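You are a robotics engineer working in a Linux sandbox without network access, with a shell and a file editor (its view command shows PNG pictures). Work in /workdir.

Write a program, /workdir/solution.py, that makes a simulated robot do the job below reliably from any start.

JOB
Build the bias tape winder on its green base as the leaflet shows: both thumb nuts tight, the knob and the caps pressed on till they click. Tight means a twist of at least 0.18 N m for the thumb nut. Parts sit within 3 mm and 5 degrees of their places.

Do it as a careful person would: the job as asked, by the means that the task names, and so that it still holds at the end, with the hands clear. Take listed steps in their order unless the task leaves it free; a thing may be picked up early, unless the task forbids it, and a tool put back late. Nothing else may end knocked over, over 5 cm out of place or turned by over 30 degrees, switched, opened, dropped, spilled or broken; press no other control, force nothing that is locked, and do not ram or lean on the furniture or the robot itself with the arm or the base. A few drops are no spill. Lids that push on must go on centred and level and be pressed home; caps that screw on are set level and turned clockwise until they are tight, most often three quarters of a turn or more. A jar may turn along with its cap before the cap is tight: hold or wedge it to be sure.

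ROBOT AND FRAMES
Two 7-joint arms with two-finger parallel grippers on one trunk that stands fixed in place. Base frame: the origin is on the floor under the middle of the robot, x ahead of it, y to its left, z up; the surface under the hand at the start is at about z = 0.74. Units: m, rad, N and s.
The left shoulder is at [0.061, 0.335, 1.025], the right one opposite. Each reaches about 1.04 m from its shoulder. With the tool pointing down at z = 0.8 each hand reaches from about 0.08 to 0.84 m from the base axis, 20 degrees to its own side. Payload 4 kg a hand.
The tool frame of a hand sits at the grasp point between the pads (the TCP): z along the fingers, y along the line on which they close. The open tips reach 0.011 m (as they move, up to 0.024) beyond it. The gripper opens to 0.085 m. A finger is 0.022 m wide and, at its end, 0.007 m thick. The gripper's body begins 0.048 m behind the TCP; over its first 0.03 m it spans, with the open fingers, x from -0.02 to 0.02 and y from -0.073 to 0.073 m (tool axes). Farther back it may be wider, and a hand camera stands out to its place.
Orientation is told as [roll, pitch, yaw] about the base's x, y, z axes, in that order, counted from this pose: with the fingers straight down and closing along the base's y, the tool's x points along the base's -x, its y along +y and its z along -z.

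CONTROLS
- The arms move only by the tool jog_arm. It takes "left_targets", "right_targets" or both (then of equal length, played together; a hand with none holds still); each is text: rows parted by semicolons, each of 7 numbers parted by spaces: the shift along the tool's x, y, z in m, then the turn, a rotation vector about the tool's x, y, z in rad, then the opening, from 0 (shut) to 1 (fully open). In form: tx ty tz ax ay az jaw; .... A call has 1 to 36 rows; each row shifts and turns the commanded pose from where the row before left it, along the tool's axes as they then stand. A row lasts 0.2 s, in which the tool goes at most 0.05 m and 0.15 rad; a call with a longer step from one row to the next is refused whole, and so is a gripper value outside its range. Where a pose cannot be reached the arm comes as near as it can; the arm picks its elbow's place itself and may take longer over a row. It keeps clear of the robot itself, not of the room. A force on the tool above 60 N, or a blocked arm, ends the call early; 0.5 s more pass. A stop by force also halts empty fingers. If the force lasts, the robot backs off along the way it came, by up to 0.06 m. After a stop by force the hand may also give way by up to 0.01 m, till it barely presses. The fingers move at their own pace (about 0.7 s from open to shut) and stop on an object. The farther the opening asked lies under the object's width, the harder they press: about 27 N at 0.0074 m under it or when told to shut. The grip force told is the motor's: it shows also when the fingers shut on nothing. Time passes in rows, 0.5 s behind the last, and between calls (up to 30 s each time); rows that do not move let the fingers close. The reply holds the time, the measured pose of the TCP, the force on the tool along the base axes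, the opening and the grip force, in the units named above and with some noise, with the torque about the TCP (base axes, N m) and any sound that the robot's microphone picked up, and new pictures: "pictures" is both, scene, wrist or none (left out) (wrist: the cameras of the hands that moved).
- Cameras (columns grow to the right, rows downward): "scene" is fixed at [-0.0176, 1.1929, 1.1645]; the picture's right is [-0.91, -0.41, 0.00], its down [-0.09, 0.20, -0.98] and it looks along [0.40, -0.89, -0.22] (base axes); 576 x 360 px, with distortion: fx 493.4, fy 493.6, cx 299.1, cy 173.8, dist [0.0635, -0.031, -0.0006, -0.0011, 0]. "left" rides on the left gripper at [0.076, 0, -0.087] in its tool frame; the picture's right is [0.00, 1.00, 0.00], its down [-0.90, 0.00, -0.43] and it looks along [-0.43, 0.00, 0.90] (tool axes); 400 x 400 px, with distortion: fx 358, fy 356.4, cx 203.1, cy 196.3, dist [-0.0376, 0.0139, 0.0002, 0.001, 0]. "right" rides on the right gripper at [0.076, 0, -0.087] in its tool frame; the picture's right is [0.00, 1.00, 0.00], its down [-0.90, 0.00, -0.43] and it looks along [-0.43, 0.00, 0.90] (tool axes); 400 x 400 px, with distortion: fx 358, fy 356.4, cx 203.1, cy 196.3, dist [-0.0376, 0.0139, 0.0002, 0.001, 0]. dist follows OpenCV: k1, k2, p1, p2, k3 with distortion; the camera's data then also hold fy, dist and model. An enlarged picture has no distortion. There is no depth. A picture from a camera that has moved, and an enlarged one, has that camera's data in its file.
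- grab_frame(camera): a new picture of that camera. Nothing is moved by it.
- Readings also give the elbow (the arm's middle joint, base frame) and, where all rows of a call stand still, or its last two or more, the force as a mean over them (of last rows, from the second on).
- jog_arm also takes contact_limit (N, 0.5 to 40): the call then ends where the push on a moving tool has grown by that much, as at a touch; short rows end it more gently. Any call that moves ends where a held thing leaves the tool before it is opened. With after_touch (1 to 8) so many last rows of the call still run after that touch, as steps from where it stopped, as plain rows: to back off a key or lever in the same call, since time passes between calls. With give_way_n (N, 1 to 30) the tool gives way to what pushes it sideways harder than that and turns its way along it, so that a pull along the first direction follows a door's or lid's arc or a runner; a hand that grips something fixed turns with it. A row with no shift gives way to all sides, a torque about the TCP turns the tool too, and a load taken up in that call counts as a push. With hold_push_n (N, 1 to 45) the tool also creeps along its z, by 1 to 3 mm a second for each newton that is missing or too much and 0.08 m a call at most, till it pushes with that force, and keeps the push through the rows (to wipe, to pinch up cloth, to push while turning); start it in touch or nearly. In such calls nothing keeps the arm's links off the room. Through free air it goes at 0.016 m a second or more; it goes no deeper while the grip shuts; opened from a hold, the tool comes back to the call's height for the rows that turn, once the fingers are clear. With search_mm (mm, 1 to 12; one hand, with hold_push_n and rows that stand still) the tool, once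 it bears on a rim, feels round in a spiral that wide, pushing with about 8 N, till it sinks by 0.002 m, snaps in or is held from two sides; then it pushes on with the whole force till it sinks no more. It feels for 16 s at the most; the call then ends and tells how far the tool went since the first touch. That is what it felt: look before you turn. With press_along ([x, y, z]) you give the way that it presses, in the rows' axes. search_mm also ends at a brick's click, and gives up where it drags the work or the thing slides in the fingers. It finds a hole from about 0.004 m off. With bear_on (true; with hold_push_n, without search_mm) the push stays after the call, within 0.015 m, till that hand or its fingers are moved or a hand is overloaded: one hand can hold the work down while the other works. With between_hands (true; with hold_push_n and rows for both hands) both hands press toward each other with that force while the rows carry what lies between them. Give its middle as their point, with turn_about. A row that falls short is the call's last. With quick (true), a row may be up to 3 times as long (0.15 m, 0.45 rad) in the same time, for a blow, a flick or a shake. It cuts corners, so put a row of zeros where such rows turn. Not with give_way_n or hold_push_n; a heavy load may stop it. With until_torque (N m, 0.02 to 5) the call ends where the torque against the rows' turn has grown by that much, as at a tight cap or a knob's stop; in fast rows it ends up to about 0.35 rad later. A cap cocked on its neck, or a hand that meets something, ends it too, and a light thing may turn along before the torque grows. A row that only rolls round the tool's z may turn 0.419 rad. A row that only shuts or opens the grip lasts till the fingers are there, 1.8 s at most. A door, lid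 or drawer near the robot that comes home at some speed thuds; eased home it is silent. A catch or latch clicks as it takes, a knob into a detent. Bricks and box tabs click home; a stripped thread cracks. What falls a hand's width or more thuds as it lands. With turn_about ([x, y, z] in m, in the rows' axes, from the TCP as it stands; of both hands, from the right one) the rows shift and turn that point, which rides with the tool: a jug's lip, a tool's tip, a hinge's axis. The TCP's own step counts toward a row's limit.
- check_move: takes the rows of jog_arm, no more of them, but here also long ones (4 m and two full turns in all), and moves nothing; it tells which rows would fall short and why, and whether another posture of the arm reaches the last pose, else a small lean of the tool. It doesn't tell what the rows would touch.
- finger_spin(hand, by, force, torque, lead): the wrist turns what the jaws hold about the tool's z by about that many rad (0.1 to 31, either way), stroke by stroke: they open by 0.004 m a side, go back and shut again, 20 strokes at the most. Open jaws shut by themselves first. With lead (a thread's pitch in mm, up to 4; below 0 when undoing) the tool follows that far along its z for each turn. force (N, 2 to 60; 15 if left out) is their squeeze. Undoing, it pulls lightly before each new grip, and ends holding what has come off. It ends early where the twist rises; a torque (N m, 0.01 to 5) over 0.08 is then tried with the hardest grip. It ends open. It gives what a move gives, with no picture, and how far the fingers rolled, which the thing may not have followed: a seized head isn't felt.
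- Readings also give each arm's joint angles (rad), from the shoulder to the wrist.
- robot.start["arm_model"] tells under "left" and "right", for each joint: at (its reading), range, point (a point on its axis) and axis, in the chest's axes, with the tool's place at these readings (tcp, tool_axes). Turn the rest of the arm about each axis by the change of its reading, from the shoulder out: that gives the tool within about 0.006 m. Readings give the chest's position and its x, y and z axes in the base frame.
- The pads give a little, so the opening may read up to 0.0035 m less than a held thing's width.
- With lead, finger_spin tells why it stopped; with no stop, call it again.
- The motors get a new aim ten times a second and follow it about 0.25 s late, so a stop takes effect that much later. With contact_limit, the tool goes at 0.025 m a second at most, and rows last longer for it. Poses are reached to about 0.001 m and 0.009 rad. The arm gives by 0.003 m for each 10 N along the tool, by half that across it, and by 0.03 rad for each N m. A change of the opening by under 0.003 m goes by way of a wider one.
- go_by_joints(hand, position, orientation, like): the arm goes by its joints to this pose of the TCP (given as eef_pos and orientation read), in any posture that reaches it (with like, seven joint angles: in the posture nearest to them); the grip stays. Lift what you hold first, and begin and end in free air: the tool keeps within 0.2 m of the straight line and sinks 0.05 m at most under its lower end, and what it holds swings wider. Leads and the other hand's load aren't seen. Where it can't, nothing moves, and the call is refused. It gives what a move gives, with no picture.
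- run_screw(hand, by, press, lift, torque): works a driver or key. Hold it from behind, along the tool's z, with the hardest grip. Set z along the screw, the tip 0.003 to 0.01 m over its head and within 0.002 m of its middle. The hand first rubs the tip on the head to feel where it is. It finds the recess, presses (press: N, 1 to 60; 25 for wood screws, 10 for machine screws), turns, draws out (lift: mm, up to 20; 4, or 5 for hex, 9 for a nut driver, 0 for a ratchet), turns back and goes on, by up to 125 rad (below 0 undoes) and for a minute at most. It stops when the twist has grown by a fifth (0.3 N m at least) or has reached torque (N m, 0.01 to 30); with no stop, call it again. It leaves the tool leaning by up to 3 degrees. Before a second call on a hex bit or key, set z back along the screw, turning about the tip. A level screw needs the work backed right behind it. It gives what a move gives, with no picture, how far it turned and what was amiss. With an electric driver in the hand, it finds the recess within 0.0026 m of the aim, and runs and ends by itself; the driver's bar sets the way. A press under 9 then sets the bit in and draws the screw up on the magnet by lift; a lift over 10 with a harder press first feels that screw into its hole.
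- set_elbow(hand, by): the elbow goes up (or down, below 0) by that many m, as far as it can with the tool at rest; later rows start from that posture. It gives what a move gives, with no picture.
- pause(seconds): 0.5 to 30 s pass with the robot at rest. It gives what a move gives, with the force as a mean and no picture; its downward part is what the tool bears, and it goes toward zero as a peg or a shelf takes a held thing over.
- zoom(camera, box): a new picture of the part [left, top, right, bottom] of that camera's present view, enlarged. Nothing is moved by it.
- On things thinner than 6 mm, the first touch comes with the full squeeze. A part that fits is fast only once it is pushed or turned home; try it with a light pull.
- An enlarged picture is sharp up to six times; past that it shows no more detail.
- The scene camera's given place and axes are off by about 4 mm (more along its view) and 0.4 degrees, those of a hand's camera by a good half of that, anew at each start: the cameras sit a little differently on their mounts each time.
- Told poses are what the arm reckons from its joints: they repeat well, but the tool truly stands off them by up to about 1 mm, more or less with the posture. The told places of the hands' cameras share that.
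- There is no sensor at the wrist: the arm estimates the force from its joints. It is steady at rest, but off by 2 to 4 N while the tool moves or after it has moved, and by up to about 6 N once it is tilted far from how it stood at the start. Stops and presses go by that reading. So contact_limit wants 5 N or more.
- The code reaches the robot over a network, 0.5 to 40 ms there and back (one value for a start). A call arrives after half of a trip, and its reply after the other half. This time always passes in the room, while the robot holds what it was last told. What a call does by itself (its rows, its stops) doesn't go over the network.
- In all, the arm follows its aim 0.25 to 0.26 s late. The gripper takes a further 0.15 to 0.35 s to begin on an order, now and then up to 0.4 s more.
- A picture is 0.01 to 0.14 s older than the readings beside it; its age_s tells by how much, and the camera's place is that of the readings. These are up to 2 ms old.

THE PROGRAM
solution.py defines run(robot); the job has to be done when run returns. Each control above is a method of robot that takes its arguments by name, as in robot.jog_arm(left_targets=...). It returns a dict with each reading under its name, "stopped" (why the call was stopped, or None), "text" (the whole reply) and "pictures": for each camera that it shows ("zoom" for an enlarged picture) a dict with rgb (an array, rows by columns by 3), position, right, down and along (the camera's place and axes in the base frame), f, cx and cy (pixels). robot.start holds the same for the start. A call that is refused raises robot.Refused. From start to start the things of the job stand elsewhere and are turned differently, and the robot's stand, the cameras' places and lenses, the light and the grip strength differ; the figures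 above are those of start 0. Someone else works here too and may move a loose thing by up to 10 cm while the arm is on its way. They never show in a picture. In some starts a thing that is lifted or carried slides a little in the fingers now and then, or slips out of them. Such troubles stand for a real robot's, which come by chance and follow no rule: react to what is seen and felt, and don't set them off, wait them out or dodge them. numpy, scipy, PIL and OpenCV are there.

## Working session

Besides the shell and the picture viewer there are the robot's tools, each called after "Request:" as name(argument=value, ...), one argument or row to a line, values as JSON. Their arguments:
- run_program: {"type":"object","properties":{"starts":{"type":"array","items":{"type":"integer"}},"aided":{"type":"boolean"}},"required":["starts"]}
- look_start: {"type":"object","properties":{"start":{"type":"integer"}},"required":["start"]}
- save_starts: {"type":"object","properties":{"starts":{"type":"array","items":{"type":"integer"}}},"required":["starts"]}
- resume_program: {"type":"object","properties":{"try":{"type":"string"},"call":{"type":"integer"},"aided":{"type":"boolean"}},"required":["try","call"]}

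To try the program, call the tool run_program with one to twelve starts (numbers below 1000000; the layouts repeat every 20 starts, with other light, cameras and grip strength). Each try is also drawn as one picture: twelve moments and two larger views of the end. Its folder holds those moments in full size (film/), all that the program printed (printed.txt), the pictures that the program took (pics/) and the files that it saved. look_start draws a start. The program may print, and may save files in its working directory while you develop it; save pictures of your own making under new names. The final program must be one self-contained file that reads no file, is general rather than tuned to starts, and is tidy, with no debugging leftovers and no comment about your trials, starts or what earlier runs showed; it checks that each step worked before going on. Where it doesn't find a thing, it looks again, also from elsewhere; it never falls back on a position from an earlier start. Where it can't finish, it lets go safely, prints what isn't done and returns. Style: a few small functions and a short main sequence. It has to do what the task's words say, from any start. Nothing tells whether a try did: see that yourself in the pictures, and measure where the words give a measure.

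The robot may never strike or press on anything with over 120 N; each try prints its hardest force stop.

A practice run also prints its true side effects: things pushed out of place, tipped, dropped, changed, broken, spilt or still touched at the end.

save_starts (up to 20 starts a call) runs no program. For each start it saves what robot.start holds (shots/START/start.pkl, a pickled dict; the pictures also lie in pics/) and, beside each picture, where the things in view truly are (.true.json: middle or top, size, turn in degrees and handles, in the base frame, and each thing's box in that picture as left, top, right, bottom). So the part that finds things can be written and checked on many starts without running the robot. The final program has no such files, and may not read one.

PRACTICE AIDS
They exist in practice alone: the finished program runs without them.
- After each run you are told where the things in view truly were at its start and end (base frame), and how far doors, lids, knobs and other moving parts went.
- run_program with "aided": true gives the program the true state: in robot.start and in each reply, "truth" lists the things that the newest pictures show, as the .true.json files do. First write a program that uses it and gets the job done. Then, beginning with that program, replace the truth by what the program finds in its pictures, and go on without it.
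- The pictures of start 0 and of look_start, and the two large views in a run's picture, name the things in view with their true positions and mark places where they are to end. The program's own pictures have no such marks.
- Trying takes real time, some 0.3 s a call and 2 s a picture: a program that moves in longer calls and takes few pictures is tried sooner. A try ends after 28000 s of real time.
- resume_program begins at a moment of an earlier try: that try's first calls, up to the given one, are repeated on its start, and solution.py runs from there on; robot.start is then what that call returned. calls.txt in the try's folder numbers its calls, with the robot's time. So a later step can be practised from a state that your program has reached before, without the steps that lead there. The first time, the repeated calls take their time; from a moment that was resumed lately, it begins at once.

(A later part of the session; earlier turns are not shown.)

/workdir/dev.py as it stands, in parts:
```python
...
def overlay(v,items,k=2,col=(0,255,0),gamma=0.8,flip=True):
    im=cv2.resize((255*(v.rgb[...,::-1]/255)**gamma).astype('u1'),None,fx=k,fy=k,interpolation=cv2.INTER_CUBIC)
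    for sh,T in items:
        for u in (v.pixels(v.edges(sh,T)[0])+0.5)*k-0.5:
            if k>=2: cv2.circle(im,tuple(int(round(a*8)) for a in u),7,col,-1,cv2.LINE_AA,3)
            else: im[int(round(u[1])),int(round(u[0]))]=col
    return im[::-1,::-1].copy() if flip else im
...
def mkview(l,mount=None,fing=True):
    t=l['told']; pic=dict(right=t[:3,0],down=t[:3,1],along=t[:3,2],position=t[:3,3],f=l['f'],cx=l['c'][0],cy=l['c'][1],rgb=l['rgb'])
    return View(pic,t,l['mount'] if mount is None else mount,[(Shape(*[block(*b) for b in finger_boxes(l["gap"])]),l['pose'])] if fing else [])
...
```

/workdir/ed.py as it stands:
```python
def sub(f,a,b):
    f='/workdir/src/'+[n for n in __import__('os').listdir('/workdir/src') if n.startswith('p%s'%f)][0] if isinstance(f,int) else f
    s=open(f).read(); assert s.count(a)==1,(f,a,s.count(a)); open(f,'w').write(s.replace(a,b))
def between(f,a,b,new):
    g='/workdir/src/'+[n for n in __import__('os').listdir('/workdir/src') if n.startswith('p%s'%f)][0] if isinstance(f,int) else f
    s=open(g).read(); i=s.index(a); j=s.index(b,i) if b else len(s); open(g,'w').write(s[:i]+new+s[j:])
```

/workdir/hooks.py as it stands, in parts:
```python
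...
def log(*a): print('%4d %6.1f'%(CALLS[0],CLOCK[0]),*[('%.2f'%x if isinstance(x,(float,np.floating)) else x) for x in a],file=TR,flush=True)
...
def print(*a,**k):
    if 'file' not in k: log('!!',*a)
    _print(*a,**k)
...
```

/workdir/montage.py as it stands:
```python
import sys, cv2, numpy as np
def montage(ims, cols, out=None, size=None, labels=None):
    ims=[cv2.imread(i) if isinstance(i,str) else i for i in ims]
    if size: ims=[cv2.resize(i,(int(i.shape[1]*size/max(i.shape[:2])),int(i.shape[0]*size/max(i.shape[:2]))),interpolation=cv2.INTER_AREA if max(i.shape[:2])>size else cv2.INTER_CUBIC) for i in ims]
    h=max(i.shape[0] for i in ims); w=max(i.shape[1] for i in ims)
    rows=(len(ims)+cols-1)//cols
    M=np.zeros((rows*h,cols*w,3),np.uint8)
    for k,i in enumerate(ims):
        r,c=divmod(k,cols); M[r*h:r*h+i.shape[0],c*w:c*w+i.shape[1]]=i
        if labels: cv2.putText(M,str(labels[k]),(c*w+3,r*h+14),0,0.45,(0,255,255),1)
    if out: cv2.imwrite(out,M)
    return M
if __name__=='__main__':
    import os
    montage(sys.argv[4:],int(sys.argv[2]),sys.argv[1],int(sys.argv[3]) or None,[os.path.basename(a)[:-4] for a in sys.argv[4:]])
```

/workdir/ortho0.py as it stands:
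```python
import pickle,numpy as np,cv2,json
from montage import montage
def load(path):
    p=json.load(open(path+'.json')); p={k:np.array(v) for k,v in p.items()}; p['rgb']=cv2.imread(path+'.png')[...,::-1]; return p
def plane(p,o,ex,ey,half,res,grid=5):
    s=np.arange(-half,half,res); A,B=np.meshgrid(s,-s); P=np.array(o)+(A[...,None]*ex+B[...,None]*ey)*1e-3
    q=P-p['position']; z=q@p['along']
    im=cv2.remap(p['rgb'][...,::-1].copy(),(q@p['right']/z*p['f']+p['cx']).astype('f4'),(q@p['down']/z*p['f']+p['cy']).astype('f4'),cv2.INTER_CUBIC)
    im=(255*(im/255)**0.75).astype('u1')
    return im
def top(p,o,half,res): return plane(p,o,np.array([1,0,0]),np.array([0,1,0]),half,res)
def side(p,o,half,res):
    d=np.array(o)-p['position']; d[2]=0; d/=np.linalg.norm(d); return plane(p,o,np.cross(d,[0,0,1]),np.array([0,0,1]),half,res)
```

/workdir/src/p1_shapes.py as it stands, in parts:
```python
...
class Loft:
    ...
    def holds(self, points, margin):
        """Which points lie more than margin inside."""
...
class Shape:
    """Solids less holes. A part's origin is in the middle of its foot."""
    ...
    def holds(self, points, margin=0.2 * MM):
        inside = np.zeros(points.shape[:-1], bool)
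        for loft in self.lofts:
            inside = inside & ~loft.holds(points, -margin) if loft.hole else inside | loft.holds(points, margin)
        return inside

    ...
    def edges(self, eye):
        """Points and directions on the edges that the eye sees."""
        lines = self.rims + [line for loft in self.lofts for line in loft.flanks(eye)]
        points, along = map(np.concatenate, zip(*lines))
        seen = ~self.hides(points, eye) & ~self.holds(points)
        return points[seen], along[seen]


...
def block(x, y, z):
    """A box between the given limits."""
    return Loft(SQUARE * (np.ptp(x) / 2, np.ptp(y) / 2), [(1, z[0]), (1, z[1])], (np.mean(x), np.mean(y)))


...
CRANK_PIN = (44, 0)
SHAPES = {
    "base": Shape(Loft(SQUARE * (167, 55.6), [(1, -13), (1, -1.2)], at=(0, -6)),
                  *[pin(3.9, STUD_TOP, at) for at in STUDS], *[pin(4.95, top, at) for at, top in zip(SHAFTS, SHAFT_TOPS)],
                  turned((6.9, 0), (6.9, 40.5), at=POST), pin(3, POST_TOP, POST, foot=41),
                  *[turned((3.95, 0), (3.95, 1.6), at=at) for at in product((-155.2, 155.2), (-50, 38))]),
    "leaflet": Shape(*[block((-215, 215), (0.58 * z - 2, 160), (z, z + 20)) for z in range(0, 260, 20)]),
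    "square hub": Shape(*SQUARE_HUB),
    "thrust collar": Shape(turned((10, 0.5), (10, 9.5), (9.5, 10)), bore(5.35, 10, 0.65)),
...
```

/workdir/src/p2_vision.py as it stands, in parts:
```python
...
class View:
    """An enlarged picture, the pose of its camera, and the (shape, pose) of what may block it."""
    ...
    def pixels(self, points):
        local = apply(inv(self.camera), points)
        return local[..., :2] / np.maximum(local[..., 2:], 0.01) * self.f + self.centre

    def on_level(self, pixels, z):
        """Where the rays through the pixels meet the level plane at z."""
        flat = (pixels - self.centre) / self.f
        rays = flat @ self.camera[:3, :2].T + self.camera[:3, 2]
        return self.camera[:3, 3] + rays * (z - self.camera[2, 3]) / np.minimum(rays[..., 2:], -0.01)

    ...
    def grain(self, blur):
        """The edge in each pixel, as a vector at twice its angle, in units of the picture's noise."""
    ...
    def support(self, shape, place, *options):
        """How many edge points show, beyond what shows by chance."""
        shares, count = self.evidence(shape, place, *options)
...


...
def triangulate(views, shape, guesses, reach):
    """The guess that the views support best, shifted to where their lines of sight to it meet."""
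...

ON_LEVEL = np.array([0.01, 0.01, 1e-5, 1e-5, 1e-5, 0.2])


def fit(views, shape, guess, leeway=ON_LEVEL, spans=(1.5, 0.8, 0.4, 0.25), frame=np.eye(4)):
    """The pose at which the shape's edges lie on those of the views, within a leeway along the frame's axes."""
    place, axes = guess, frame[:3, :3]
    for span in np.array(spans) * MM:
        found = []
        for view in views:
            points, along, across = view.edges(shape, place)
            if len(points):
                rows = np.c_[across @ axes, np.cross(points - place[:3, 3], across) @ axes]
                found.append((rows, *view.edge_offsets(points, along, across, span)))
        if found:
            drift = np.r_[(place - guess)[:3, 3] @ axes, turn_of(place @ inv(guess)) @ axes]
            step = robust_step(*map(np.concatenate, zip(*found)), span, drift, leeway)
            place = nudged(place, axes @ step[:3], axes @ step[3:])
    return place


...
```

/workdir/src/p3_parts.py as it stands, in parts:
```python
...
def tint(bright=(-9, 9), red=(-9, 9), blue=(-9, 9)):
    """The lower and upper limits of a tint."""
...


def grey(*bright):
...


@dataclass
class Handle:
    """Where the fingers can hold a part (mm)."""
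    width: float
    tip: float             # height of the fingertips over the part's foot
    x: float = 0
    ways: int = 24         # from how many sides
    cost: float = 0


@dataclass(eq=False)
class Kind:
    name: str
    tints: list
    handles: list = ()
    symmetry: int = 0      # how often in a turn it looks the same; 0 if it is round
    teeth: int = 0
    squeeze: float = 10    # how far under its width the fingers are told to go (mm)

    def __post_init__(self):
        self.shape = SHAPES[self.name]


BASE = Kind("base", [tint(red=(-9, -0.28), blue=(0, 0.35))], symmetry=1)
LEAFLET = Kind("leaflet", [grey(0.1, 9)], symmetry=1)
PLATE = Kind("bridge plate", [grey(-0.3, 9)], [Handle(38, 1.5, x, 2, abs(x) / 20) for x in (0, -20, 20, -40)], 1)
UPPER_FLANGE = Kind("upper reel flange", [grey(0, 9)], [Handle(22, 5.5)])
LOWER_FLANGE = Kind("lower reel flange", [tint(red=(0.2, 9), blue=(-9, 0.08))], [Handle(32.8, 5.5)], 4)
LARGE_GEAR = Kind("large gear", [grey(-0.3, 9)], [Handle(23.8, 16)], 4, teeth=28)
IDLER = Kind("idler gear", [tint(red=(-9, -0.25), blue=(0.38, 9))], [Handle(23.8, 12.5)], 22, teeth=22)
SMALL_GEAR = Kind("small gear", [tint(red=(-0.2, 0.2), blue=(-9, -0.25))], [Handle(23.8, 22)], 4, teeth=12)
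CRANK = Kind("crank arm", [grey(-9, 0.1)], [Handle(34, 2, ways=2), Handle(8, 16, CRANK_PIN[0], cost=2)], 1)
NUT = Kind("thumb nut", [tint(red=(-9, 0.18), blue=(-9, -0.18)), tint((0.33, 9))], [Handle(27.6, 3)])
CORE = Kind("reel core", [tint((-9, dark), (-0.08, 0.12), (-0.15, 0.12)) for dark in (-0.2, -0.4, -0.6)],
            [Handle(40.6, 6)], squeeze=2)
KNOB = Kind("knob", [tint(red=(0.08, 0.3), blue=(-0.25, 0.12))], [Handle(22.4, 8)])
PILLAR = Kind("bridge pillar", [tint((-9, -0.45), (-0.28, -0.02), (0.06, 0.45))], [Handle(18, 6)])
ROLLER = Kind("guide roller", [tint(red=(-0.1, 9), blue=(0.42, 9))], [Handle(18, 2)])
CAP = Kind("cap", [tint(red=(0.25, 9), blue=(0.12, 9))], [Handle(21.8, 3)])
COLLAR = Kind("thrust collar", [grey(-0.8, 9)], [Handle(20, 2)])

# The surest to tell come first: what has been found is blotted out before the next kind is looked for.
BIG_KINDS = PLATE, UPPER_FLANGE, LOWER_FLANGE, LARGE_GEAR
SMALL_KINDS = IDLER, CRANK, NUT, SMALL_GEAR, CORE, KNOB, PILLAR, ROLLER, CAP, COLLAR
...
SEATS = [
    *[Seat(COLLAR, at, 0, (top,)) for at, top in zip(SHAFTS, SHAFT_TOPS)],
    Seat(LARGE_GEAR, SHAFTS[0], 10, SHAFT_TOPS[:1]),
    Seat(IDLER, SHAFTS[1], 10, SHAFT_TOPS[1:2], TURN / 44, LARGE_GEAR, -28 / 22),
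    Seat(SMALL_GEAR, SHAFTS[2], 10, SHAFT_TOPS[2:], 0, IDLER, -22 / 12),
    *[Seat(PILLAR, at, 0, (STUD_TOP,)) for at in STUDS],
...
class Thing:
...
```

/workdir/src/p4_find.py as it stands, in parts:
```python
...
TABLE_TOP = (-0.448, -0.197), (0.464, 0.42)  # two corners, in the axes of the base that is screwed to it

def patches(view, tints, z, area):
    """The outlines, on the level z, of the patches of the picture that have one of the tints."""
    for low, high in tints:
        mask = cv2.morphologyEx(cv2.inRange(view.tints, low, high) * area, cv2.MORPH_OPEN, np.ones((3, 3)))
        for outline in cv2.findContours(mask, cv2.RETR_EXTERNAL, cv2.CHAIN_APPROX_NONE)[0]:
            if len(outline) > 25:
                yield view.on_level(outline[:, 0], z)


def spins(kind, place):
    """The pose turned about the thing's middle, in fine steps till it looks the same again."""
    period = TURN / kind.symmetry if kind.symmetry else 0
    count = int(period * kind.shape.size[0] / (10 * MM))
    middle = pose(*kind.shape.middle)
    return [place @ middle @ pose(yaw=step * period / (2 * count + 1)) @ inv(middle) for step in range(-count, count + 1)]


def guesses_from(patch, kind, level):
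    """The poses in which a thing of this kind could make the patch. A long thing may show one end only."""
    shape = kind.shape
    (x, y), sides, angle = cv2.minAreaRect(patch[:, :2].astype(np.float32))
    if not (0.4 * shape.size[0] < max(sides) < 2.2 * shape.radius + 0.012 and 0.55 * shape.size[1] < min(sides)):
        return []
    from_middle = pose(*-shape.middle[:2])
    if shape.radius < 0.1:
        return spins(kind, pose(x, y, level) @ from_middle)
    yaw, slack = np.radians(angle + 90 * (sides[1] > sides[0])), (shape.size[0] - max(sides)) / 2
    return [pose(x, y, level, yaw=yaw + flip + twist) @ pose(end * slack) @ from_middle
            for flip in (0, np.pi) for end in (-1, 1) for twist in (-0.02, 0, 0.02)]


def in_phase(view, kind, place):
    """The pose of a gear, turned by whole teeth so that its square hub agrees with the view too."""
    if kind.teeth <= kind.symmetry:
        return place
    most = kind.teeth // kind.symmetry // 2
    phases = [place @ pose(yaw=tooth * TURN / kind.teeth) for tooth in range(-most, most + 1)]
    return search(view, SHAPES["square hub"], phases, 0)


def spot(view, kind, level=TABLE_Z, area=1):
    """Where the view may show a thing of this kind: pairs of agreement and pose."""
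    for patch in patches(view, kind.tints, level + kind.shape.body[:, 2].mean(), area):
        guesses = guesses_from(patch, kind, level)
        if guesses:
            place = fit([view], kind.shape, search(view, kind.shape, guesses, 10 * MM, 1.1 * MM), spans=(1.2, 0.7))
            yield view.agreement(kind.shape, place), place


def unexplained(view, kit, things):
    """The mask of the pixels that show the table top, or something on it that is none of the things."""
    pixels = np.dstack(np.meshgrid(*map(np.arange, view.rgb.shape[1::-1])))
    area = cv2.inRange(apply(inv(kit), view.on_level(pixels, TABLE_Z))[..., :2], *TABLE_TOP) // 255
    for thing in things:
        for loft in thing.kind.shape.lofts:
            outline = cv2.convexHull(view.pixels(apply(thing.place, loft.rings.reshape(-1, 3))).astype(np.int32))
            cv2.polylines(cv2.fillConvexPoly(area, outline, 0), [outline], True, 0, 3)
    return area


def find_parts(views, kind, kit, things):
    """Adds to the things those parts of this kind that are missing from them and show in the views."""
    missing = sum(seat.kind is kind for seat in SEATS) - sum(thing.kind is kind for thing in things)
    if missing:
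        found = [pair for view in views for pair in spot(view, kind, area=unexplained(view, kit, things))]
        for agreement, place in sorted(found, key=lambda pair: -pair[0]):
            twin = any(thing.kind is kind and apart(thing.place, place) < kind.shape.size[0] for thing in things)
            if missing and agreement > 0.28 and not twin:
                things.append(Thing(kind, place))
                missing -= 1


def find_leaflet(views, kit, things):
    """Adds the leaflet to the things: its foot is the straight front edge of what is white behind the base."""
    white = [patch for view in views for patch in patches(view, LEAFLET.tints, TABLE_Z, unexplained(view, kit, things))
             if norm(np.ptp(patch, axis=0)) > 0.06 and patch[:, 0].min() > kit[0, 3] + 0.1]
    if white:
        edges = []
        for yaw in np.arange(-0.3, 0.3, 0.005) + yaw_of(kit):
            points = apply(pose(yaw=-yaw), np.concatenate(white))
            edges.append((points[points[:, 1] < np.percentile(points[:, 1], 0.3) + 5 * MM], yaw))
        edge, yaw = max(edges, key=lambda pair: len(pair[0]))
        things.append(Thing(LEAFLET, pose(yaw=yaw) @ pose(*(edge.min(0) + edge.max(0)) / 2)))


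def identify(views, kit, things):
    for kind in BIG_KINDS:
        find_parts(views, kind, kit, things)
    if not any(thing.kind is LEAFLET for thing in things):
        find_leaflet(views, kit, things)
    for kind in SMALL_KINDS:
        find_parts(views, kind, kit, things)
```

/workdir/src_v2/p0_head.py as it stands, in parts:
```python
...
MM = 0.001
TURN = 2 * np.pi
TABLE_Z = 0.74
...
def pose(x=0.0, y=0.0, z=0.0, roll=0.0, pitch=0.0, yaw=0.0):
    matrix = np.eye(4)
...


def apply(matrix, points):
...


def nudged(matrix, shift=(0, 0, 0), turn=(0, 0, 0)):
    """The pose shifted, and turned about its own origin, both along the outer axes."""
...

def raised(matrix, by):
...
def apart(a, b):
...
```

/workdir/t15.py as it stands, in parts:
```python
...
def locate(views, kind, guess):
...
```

View /workdir/v/a.png

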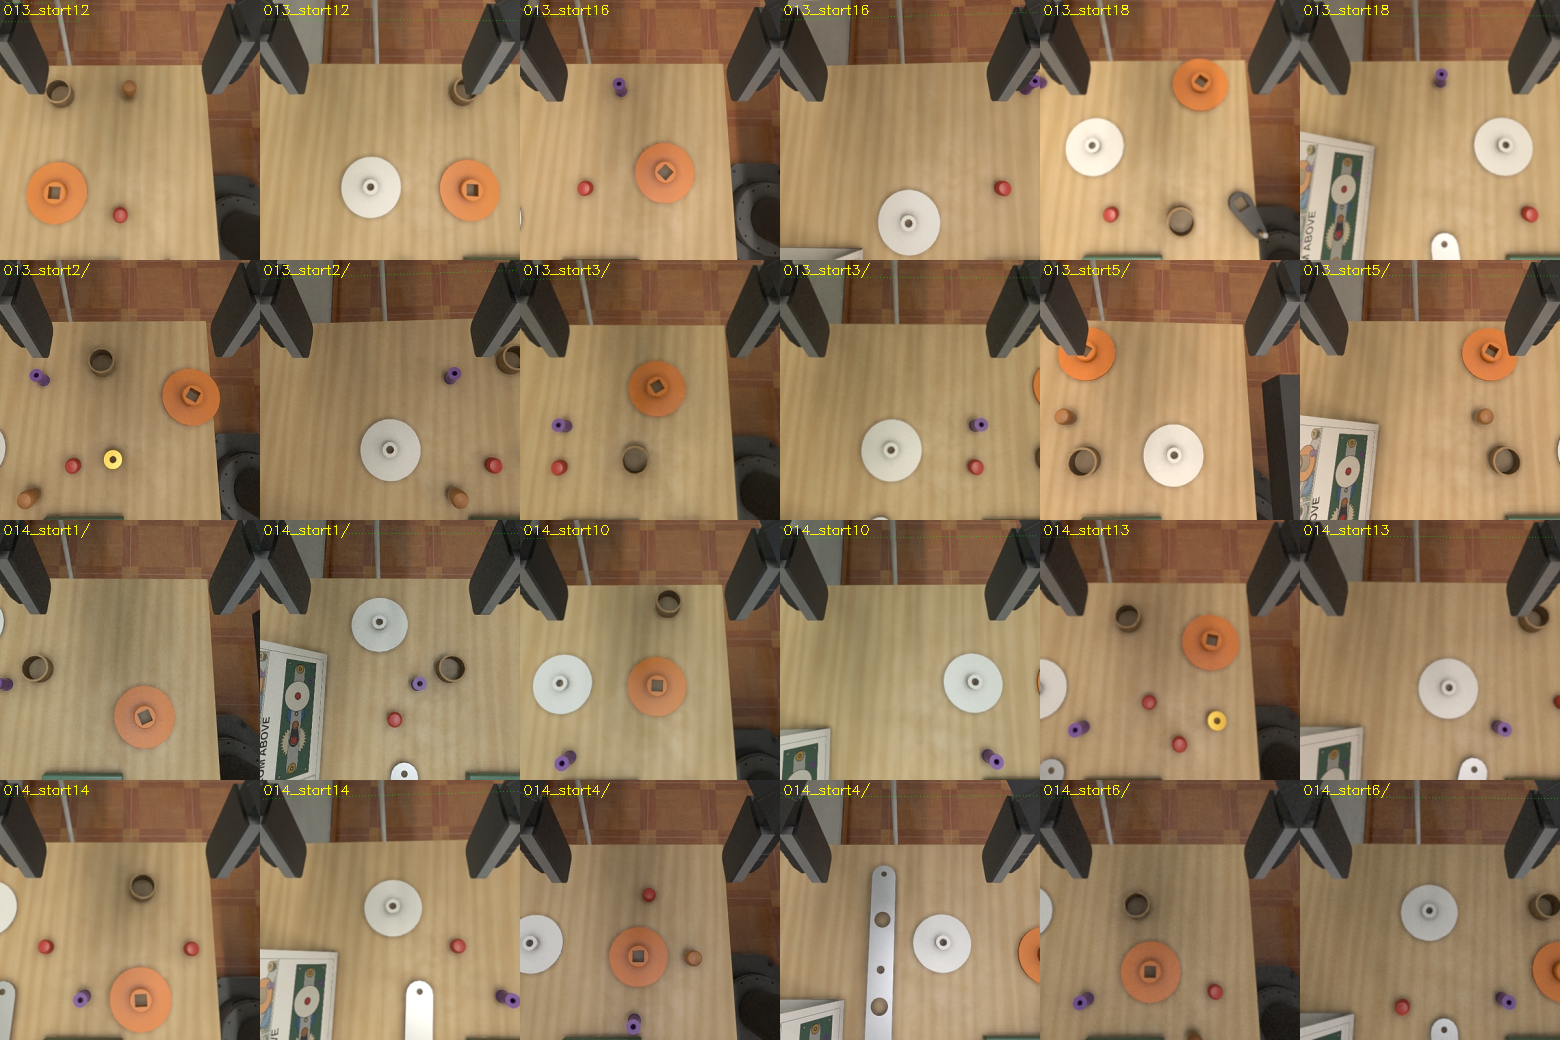

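```bash
cd /workdir && cat > t17.py <<'E'
from dev import *
ims=[];lab=[]
sh=Shape(block((465,520),(-10,330),(100,130)),block((-452,468),(-200,420),(-15,-14)))
for d in sorted(glob.glob('runs/01[34]_start*/log.pkl'))[:9]:
    L=pickle.load(open(d,'rb')); s=int(d.split('/')[1][9:])
    kit=[l['kit'] for l in L if l['kit'] is not None][-1]
    p=pickle.load(open(f'shots/{s}/start.pkl','rb'))['pictures']['scene']
    T=np.eye(4); T[:3]=np.c_[p['right'],p['down'],p['along'],p['position']]
    v=View(p,T,np.eye(4)); ims.append(overlay(v,[(sh,kit)],k=1,flip=False)); lab.append(str(s)+str(np.round(p['position'],2)))
montage(ims,3,'v/a.png',530,lab)
E
python t17.py
```

```text
(no output)
```

View /workdir/v/a.png

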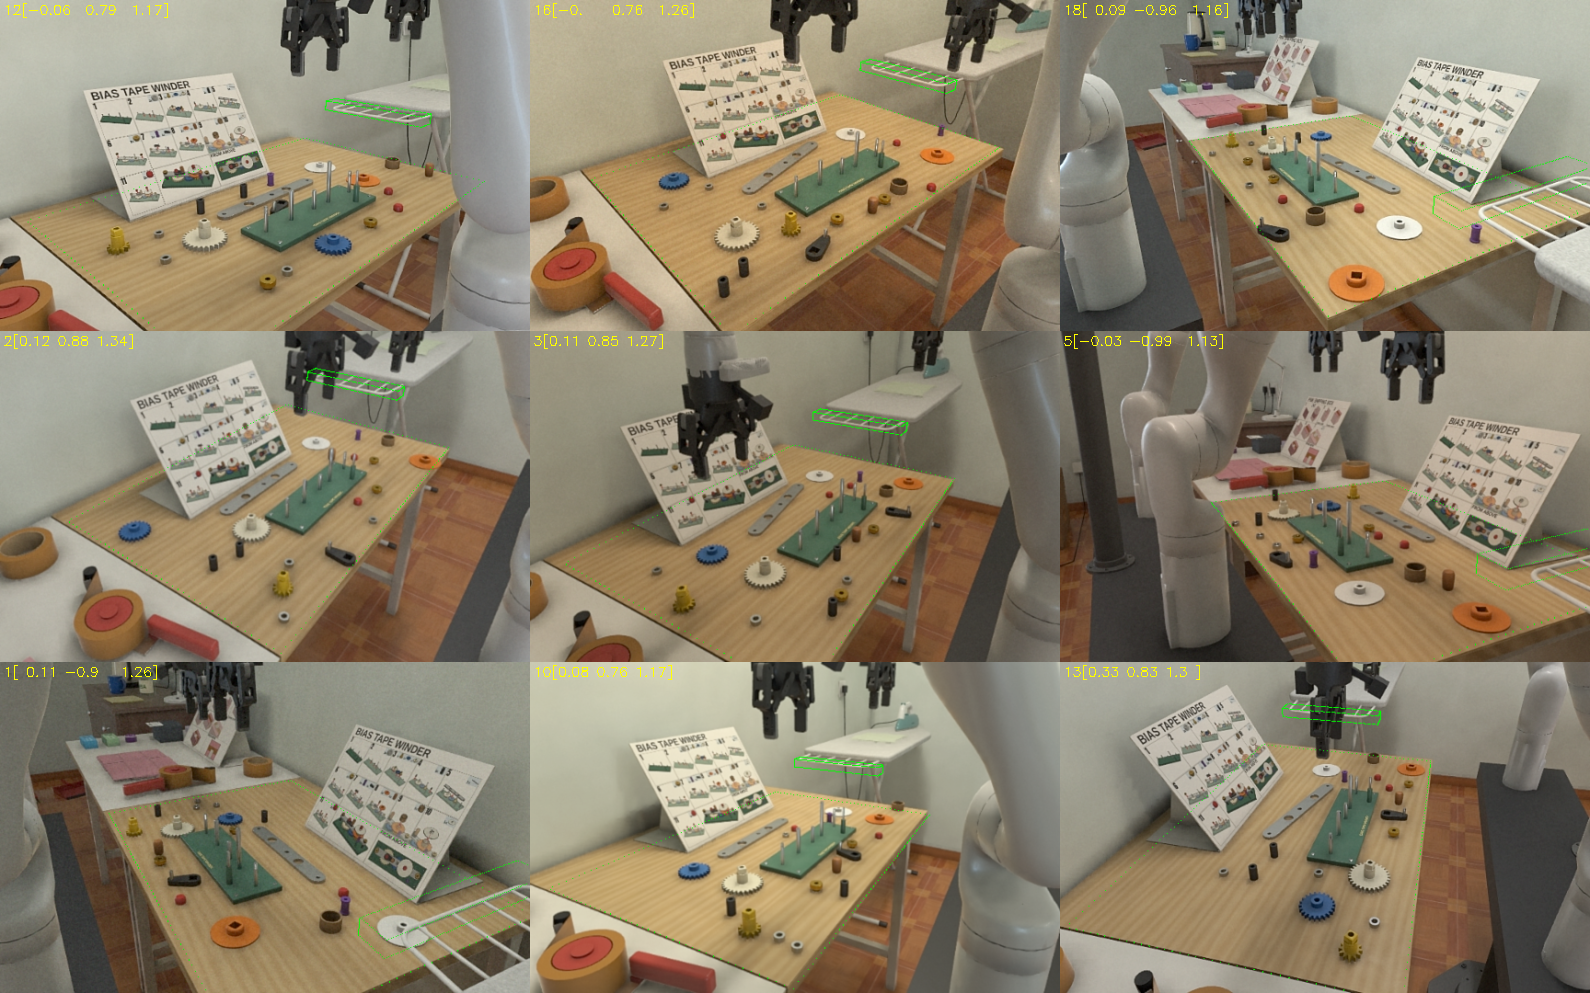

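```bash
cd /workdir && python - <<'E'
from ed import *
sub(1,'''    "square hub": Shape''','''    "furniture": Shape(block((500, 560), (-10, 330), (95, 130)), block((-540, -480), (-200, 400), (40, 70))),
    "square hub": Shape''')
sub(2,'''ON_LEVEL = np.array([0.01, 0.01, 1e-5, 1e-5, 1e-5, 0.2])
''','''# Leeways: how far a pose may be shifted along, and turned about, each axis.
ON_LEVEL = np.array([0.01, 0.01, 1e-5, 1e-5, 1e-5, 0.2])
ON_ANY_LEVEL = np.array([0.01, 0.01, 0.01, 1e-5, 1e-5, 0.2])
ANYHOW = np.array([0.01, 0.01, 0.01, 0.2, 0.2, 0.2])
IN_HAND = np.array([0.001, 0.0005, 0.004, 0.002, 0.1, 0.1])
ON_PIN = np.array([0.0005, 0.0005, 0.003, 0.01, 0.01, 0.2])
''')
between(3,'@dataclass\nclass Handle','# The surest','''@dataclass
class Handle:
    """Where the fingers can hold a part (mm)."""
    width: float
    tip: float             # height of the fingertips over the part's foot
    waist: float = 0       # height at which they can hold it from the side, if they can
    x: float = 0
    ways: int = 24         # from how many sides
    cost: float = 0


@dataclass(eq=False)
class Kind:
    name: str
    tints: list = ()
    handles: list = ()
    topples: tuple = ()    # the tilts at which it can lie once it has fallen over (degrees)
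    symmetry: int = 0      # how often in a turn it looks the same; 0 if it is round
    teeth: int = 0
    squeeze: float = 10    # how far under its width the fingers are told to go (mm)

    def __post_init__(self):
        self.shape = SHAPES[self.name]


BASE = Kind("base", [tint(red=(-9, -0.28), blue=(0, 0.35))], symmetry=1)
FURNITURE = Kind("furniture")  # beyond the two ends of the table
LEAFLET = Kind("leaflet", [grey(0.1, 9)])
PLATE = Kind("bridge plate", [grey(-0.3, 9)], [Handle(38, 1.5, x=x, ways=2, cost=abs(x) / 20) for x in (0, -20, 20, -40)],
             symmetry=1)
UPPER_FLANGE = Kind("upper reel flange", [grey(0, 9)], [Handle(22, 5.5)])
LOWER_FLANGE = Kind("lower reel flange", [tint(red=(0.2, 9), blue=(-9, 0.08))], [Handle(32.8, 5.5)], symmetry=4)
LARGE_GEAR = Kind("large gear", [grey(-0.3, 9)], [Handle(23.8, 16, 27)], symmetry=4, teeth=28)
IDLER = Kind("idler gear", [tint(red=(-9, -0.25), blue=(0.38, 9))], [Handle(23.8, 12.5)], symmetry=22, teeth=22)
SMALL_GEAR = Kind("small gear", [tint(red=(-0.2, 0.2), blue=(-9, -0.25))], [Handle(23.8, 22, 27)], (110,), symmetry=4, teeth=12)
CRANK = Kind("crank arm", [grey(-9, 0.1)], [Handle(34, 2, ways=2), Handle(8, 16, 29, CRANK_PIN[0], cost=2)], (90, -90), symmetry=1)
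NUT = Kind("thumb nut", [tint(red=(-9, 0.18), blue=(-9, -0.18)), tint((0.33, 9))], [Handle(27.6, 3, 9.5)], (90, 180))
CORE = Kind("reel core", [tint((-9, dark), (-0.08, 0.12), (-0.15, 0.12)) for dark in (-0.2, -0.4, -0.6)],
            [Handle(40.6, 6, 12.5)], (90,), squeeze=2)
KNOB = Kind("knob", [tint(red=(0.08, 0.3), blue=(-0.25, 0.12))], [Handle(22.4, 8, 19)], (87, 180))
PILLAR = Kind("bridge pillar", [tint((-9, -0.45), (-0.28, -0.02), (0.06, 0.45))], [Handle(18, 6, 16.5)], (90,))
ROLLER = Kind("guide roller", [tint(red=(-0.1, 9), blue=(0.42, 9))], [Handle(18, 2, 16)], (90,))
CAP = Kind("cap", [tint(red=(0.25, 9), blue=(0.12, 9))], [Handle(21.8, 3, 7)], (90, 180))
COLLAR = Kind("thrust collar", [grey(-0.8, 9)], [Handle(20, 2, 5)], (90,))

''')
between(4,'def guesses_from','def in_phase','''def lying(kind, middle, tilt):
    """The poses of a part with its middle at a point, at one tilt and turned every way."""
    count = 37 if kind.symmetry or tilt % 180 else 1
    return [pose(*middle, np.radians(tilt), 0, step * TURN / count) @ pose(*-kind.shape.middle) for step in range(count)]


def set_on(shape, place, level=TABLE_Z):
    """The pose raised or lowered till the shape rests on the level."""
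    return raised(place, level - apply(place, shape.corners)[:, 2].min())


def guesses_from(patch, kind, level, topples):
    """The poses in which a thing of this kind could make the patch. A long thing may show one end only."""
    shape = kind.shape
    (x, y), sides, angle = cv2.minAreaRect(patch[:, :2].astype(np.float32))
    narrowest = shape.size.min() if topples else shape.size[1]
    if not (0.4 * shape.size[0] < max(sides) < 2.2 * shape.radius + 0.012 and 0.55 * narrowest < min(sides)):
        return []
    from_middle = pose(*-shape.middle[:2])
    if shape.radius < 0.1:
        fallen = [set_on(shape, place) for tilt in topples for place in lying(kind, (x, y, 0), tilt)]
        return spins(kind, pose(x, y, level) @ from_middle) + fallen
    yaw, slack = np.radians(angle + 90 * (sides[1] > sides[0])), (shape.size[0] - max(sides)) / 2
    return [pose(x, y, level, yaw=yaw + flip + twist) @ pose(end * slack) @ from_middle
            for flip in (0, np.pi) for end in (-1, 1) for twist in (-0.02, 0, 0.02)]


''')
sub(4,'def spot(view, kind, level=TABLE_Z, area=1):','def spot(view, kind, level=TABLE_Z, area=1, topples=()):')
sub(4,'guesses_from(patch, kind, level)\n','guesses_from(patch, kind, level, topples)\n')
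sub(4,'def unexplained','''def locate(views, part):
    """The pose of a part, however it lies, from close pictures taken from several sides."""
    shape, middle, found = part.kind.shape, pose(*part.kind.shape.middle), []
    for tilt in (0, *part.kind.topples):
        place = part.place
        for reach in (25 * MM, 8 * MM):
            guesses = lying(part.kind, apply(place, shape.middle), tilt)
            place = triangulate(views, shape, guesses if shape.radius < 0.1 else [place, place @ pose(yaw=np.pi)], reach)
        found.append((1.1, fit(views, shape, place, ON_ANY_LEVEL)))
        for step in (8, 6, 5, 4, 3, 2):
            turns = np.r_[np.zeros((1, 3)), np.eye(3), -np.eye(3)] * step * MM / shape.radius
            place = triangulate(views, shape, [place @ nudged(middle, turn=turn) @ inv(middle) for turn in turns], 8 * MM)
        found.append((1, fit(views, shape, place, ANYHOW, FROM_AFAR)))
    return max(found, key=lambda pair: pair[0] * sum(view.support(shape, pair[1])[0] for view in views))[1]


def unexplained''')
sub(2,'''

def fit(views''','''FROM_AFAR = (2.5, 2, 1.5, 1, 0.7, 0.4, 0.25)  # how far off an edge is looked for, round by round (mm)


def fit(views''')
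E
cat > t18.py <<'E'
from dev import *
KINDS={k.name:k for k in (BASE,LEAFLET)+BIG_KINDS+SMALL_KINDS}
C=pickle.load(open('v/drops.pkl','rb'))
def alike(a,b): return any(np.all(np.maximum(l1,l2)<np.minimum(h1,h2)) for (l1,h1),(l2,h2) in product(a.tints,b.tints))
PINS=Kind('base'); PINS.shape=Shape(*BASE.shape.lofts[1:])
for i,c in enumerate(C):
    if i%2!=int(sys.argv[1]): continue
    k=KINDS[c['name']]; l=c['over']; t=c['t']; v=mkview(l); t0=time.time()
    th=[Thing(KINDS[n],P) for n,P in l['things']]; kit=th[0].place
    cen=np.array(t['centre']) if t else l['rel'][:3,3]*(1,1,0)+(0,0,.75)
    R=sorted(spot(v,k,area=unexplained(v,kit,[Thing(PINS,kit)]+[x for x in th[1:] if alike(x.kind,k) or x.kind is LEAFLET]),topples=k.topples),key=lambda p:-p[0])
    R=[(round(float(a),2),int(norm(v.pixels(apply(P,k.shape.middle))-v.pixels(cen)))) for a,P in R]
    good=R and R[0][1]<15 and R[0][0]>.35
    if not good: print(i,k.name,(t['tilt'],round(t['centre'][2]*1e3-740),v.pixels(cen).round()) if t else 'no truth',R[:4],'%.0fs'%(time.time()-t0),flush=True)
E
export OMP_NUM_THREADS=1 OPENBLAS_NUM_THREADS=1; (python t18.py 0 > v/o0.txt & python t18.py 1 > v/o1.txt; wait); cat v/o0.txt v/o1.txt | sort -k2,3 -s
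```

```text
131 bridge pillar (0, 16, array([199., 178.])) [(0.42, 202)] 1s
62 bridge plate (8, 20, array([235., 186.])) [(0.09, 24)] 1s
16 cap no truth [(0.82, 23)] 0s
34 cap no truth [(0.7, 90)] 1s
52 cap no truth [(0.59, 42)] 0s
108 cap no truth [(0.6, 45)] 0s
142 cap no truth [(0.86, 96), (0.58, 36)] 1s
53 cap no truth [(0.64, 88), (0.54, 112)] 1s
107 cap no truth [(0.84, 32)] 0s
66 crank arm (90, 14, array([168., 190.])) [(0.49, 79), (0.37, 5)] 9s
102 crank arm no truth [] 0s
47 crank arm (0, 16, array([161., 205.])) [] 0s
85 crank arm (0, 30, array([219., 151.])) [] 0s
119 crank arm (16, 25, array([181., 187.])) [(0.5, 104), (0.37, 180)] 5s
101 guide roller no truth [(0.34, 1)] 1s
58 idler gear (13, 19, array([190., 178.])) [(0.35, 1)] 0s
49 knob (87, 11, array([186., 173.])) [(0.3, 6)] 0s
104 knob no truth [(0.31, 137)] 0s
13 knob no truth [(0.49, 71)] 0s
31 knob no truth [(0.45, 22)] 0s
87 knob no truth [(0.53, 115)] 1s
121 knob no truth [(0.39, 53)] 1s
139 knob no truth [(0.44, 202)] 1s
38 large gear (11, 31, array([234., 186.])) [] 0s
112 large gear (137, 21, array([ 99., 323.])) [(0.14, 4)] 1s
128 large gear (0, 36, array([250., 134.])) [] 0s
3 large gear (135, 36, array([210., 112.])) [] 0s
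21 large gear (9, 30, array([205., 187.])) [] 0s
67 lower reel flange (127, 47, array([171., 212.])) [(0.27, 5)] 1s
103 lower reel flange no truth [(0.13, 30)] 1s
14 reel core (29, 21, array([205., 191.])) [(0.55, 76), (0.44, 265), (0.37, 4), (0.37, 254)] 4s
88 reel core (90, 20, array([174., 187.])) [(0.69, 219), (0.48, 0)] 1s
69 reel core (166, 31, array([259., 201.])) [(0.22, 149)] 1s
40 small gear (15, 41, array([196., 198.])) [(0.3, 6)] 1s
78 small gear (110, 15, array([251., 192.])) [(0.34, 0)] 1s
130 small gear (99, 18, array([ 64., 231.])) [(0.34, 0)] 2s
0 thrust collar (0, 19, array([191., 200.])) [(0.32, 139)] 1s
18 thrust collar (0, 19, array([200., 184.])) [(0.28, 96)] 0s
110 thrust collar (0, 5, array([214., 196.])) [(0.47, 117), (0.39, 0)] 1s
1 thrust collar (90, 10, array([212., 205.])) [(0.49, 175), (0.36, 87), (0.36, 0), (0.1, 162)] 2s
19 thrust collar (0, 19, array([210., 178.])) [(0.55, 50), (0.53, 61), (0.51, 160)] 1s
37 thrust collar (0, 5, array([203., 180.])) [(0.46, 275), (0.33, 180)] 1s
73 thrust collar (180, 15, array([202., 285.])) [(0.52, 147), (0.01, 258)] 1s
109 thrust collar (0, 19, array([202., 183.])) [(0.86, 178), (0.67, 0)] 1s
100 thumb nut no truth [(0.79, 39), (0.74, 186)] 2s
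106 upper reel flange no truth [(0.16, 10)] 0s
140 upper reel flange (16, 28, array([252., 193.])) [(0.25, 6)] 0s
15 upper reel flange (6, 18, array([228., 182.])) [] 0s
```

```bash
cd /workdir && cat > t19.py <<'E'
from dev import *
KINDS={k.name:k for k in (BASE,LEAFLET)+BIG_KINDS+SMALL_KINDS}
C=pickle.load(open('v/drops.pkl','rb'))
def strays(view,kit,things):
    area=unexplained(view,kit,[t for t in things if t.kind is LEAFLET])
    for thing in things:
        for pixel in view.pixels(view.edges(thing.kind.shape,thing.place)[0]) if thing.kind is not LEAFLET else ():
            cv2.circle(area,np.rint(pixel).astype(int),4,0,-1)
    return cv2.morphologyEx(area*(norm(view.grain(0),axis=2)>60),cv2.MORPH_CLOSE,np.ones((7,7)))
ims=[];I=(131,47,85,38,128,21,0,18,19,37,73,15,49,69,62)
for i in I:
    c=C[i]; k=KINDS[c['name']]; l=c['over']; t=c['t']; v=mkview(l)
    th=[Thing(KINDS[n],P) for n,P in l['things']]; kit=th[0].place
    m=strays(v,kit,th); im=v.rgb[...,::-1].copy(); im[m>0]=im[m>0]//2+np.array((127,0,127),'u1')
    for lo,hi in k.tints: cv2.drawContours(im,cv2.findContours(cv2.inRange(v.tints,lo,hi),cv2.RETR_EXTERNAL,1)[0],-1,(0,255,255),1)
    cv2.circle(im,v.pixels(np.array(t['centre'])).astype(int),2,(0,0,255),-1)
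    ims.append(im)
montage(ims,5,'v/a.png',320,[f"{i} {C[i]['name']}" for i in I])
E
python t19.py
```

```text
(no output)
```

View /workdir/v/a.png

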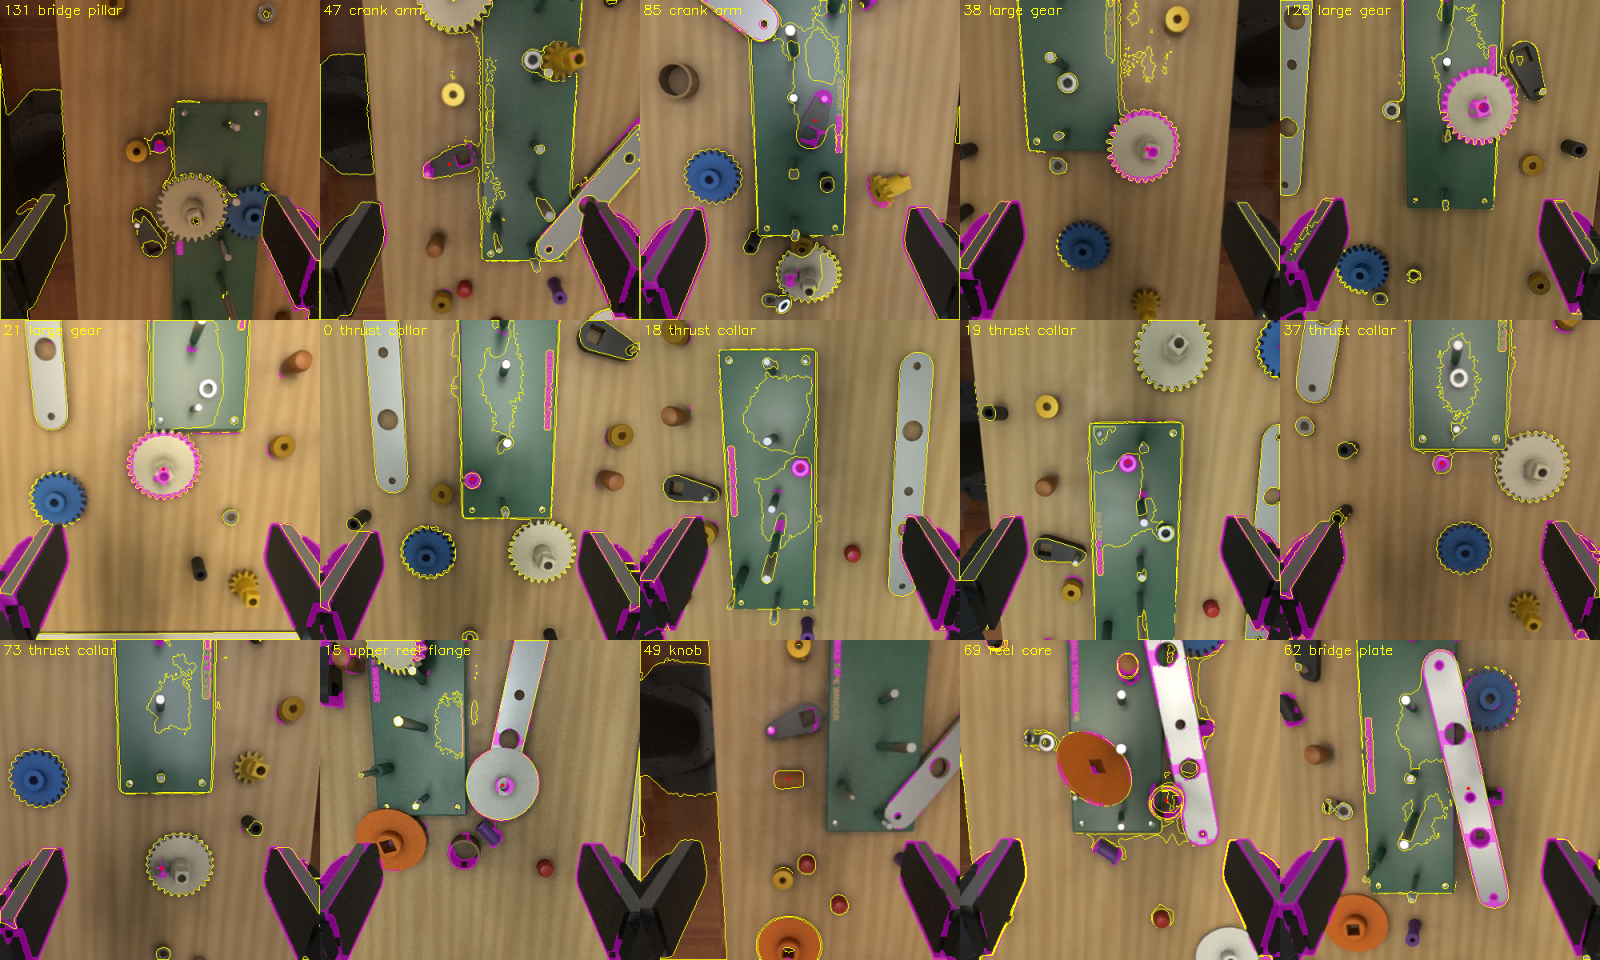

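```bash
cd /workdir && python - <<'E'
from ed import *
between(4,'def patches(','def spins','''def unexplained(view, kit, things):
    """The mask of the pixels that show the table top, or something on it that is none of the things."""
    pixels = np.dstack(np.meshgrid(*map(np.arange, view.rgb.shape[1::-1])))
    area = cv2.inRange(apply(inv(kit), view.on_level(pixels, TABLE_Z))[..., :2], *TABLE_TOP) // 255
    for thing in things:
        for loft in thing.kind.shape.lofts if thing.kind is not FURNITURE else ():
            outline = cv2.convexHull(view.pixels(apply(thing.place, loft.rings.reshape(-1, 3))).astype(np.int32))
            cv2.polylines(cv2.fillConvexPoly(area, outline, 0), [outline], True, 0, 3)
    return area


def tinted(view, kind, area=1):
    """For each tint of the kind, the mask of the pixels in the area that have it."""
    return [cv2.morphologyEx(cv2.inRange(view.tints, low, high) * area, cv2.MORPH_OPEN, np.ones((3, 3)))
            for low, high in kind.tints]


def stray_edges(view, kit, things):
    """The mask of the edges over the table that belong to none of the things."""
    area = unexplained(view, kit, [thing for thing in things if thing.kind is LEAFLET])
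    for thing in things:
        for pixel in view.pixels(view.edges(thing.kind.shape, thing.place)[0]) if thing.kind is not LEAFLET else ():
            cv2.circle(area, np.rint(pixel).astype(int), 4, 0, -1)
    return cv2.morphologyEx(area * (norm(view.grain(0), axis=2) > 60), cv2.MORPH_CLOSE, np.ones((7, 7)))


def patches(view, masks, z):
    """The outlines of the patches in the masks, on the level z."""
    return [view.on_level(outline[:, 0], z) for mask in masks
            for outline in cv2.findContours(mask, cv2.RETR_EXTERNAL, cv2.CHAIN_APPROX_NONE)[0] if len(outline) > 25]


''')
s=open('src/p4_find.py').read()
i=s.rindex('def unexplained'); j=s.index('def find_parts'); open('src/p4_find.py','w').write(s[:i]+s[j:])
between(4,'def spot(','        guesses = guesses_from','''def spot(view, kind, masks, level=TABLE_Z, topples=()):
    """Where the masks may cover a thing of this kind: pairs of agreement and pose."""
    for patch in patches(view, masks, level + kind.shape.body[:, 2].mean()):
''')
between(4,'def find_parts','        edges = []','''def missing(kind, things):
    return sum(seat.kind is kind for seat in SEATS) - sum(thing.kind is kind for thing in things)


def clashes(part, things):
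    """Whether the part would share its room with one of the things."""
    body = apply(part.place, part.kind.shape.body)
    return any(thing.kind.shape.holds(apply(inv(thing.place), body)).mean() > 0.15 for thing in things)


def find_parts(views, kind, kit, things):
    """Adds to the things the parts of this kind that stand upright in the views."""
    found = [pair for view in views for pair in spot(view, kind, tinted(view, kind, unexplained(view, kit, things)))]
    for agreement, place in sorted(found, key=lambda pair: -pair[0]):
        twin = any(thing.kind is kind and apart(thing.place, place) < kind.shape.size[0] for thing in things)
        if missing(kind, things) and agreement > 0.28 and not twin:
            things.append(Thing(kind, place))


def find_leaflet(views, kit, things):
    """Adds the leaflet to the things: its foot is the straight front edge of what is white behind the base."""
    white = [patch for view in views for patch in patches(view, tinted(view, LEAFLET, unexplained(view, kit, things)), TABLE_Z)
             if norm(np.ptp(patch, axis=0)) > 0.06 and patch[:, 0].min() > kit[0, 3] + 0.1]
    if white:
''')
sub(4,'''    if not any(thing.kind is LEAFLET for thing in things):
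        find_leaflet(views, kit, things)
''','''    find_leaflet(views, kit, things)
''')
s=open('t18.py').read()
i=s.index('    R=sorted(spot'); j=s.index('    R=[(round')
s=s[:i]+'''    R=sorted([p for p in spot(v,k,tinted(v,k,unexplained(v,kit,th))+[stray_edges(v,kit,th)],topples=k.topples)],key=lambda p:-p[0])
'''+s[j:].replace('>.35','>.25').replace('if not good','if not good and t')
open('t18.py','w').write(s)
E
export OMP_NUM_THREADS=1 OPENBLAS_NUM_THREADS=1; (python t18.py 0 > v/o0.txt & python t18.py 1 > v/o1.txt; wait); cat v/o0.txt v/o1.txt | sort -k2,3 -s
```

```text
85 crank arm (0, 30, array([219., 151.])) [(0.3, 24), (0.22, 125)] 7s
118 guide roller (90, 9, array([202., 250.])) [(0.43, 21), (0.39, 0), (0.39, 0), (0.17, 201)] 5s
29 guide roller (90, 9, array([203., 246.])) [(0.79, 228), (0.43, 0), (0.43, 0), (0.36, 138)] 4s
129 idler gear (13, 29, array([197., 189.])) [] 0s
112 large gear (137, 21, array([ 99., 323.])) [(0.11, 5)] 1s
128 large gear (0, 36, array([250., 134.])) [(0.1, 9)] 3s
3 large gear (135, 36, array([210., 112.])) [(0.15, 249)] 2s
120 lower reel flange (21, 24, array([157., 172.])) [] 0s
138 lower reel flange (0, 22, array([218., 160.])) [] 0s
67 lower reel flange (127, 47, array([171., 212.])) [] 0s
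14 reel core (29, 21, array([205., 191.])) [(0.55, 76), (0.45, 266), (0.44, 265), (0.38, 4)] 4s
88 reel core (90, 20, array([174., 187.])) [(0.67, 219), (0.48, 0), (0.31, 138), (0.29, 144)] 4s
69 reel core (166, 31, array([259., 201.])) [(0.44, 287), (0.28, 169), (0.28, 99)] 2s
18 thrust collar (0, 19, array([200., 184.])) [(0.75, 87), (0.45, 163), (0.36, 221)] 1s
92 thrust collar (0, 5, array([194., 172.])) [(0.62, 208), (0.59, 0), (0.58, 0), (0.24, 106)] 2s
110 thrust collar (0, 5, array([214., 196.])) [(0.66, 61), (0.47, 117), (0.41, 0), (0.4, 0)] 2s
1 thrust collar (90, 10, array([212., 205.])) [(0.56, 56), (0.51, 278), (0.49, 175), (0.41, 94)] 6s
73 thrust collar (180, 15, array([202., 285.])) [(0.52, 147), (0.42, 226), (0.39, 0), (0.37, 248)] 2s
28 thumb nut (90, 14, array([131., 129.])) [(0.53, 263), (0.44, 0), (0.44, 131), (0.42, 3)] 4s
82 thumb nut (170, 20, array([193., 235.])) [(0.33, 119), (0.31, 41)] 1s
27 thumb nut (90, 28, array([217., 197.])) [] 0s
140 upper reel flange (16, 28, array([252., 193.])) [] 0s
15 upper reel flange (6, 18, array([228., 182.])) [] 0s
```

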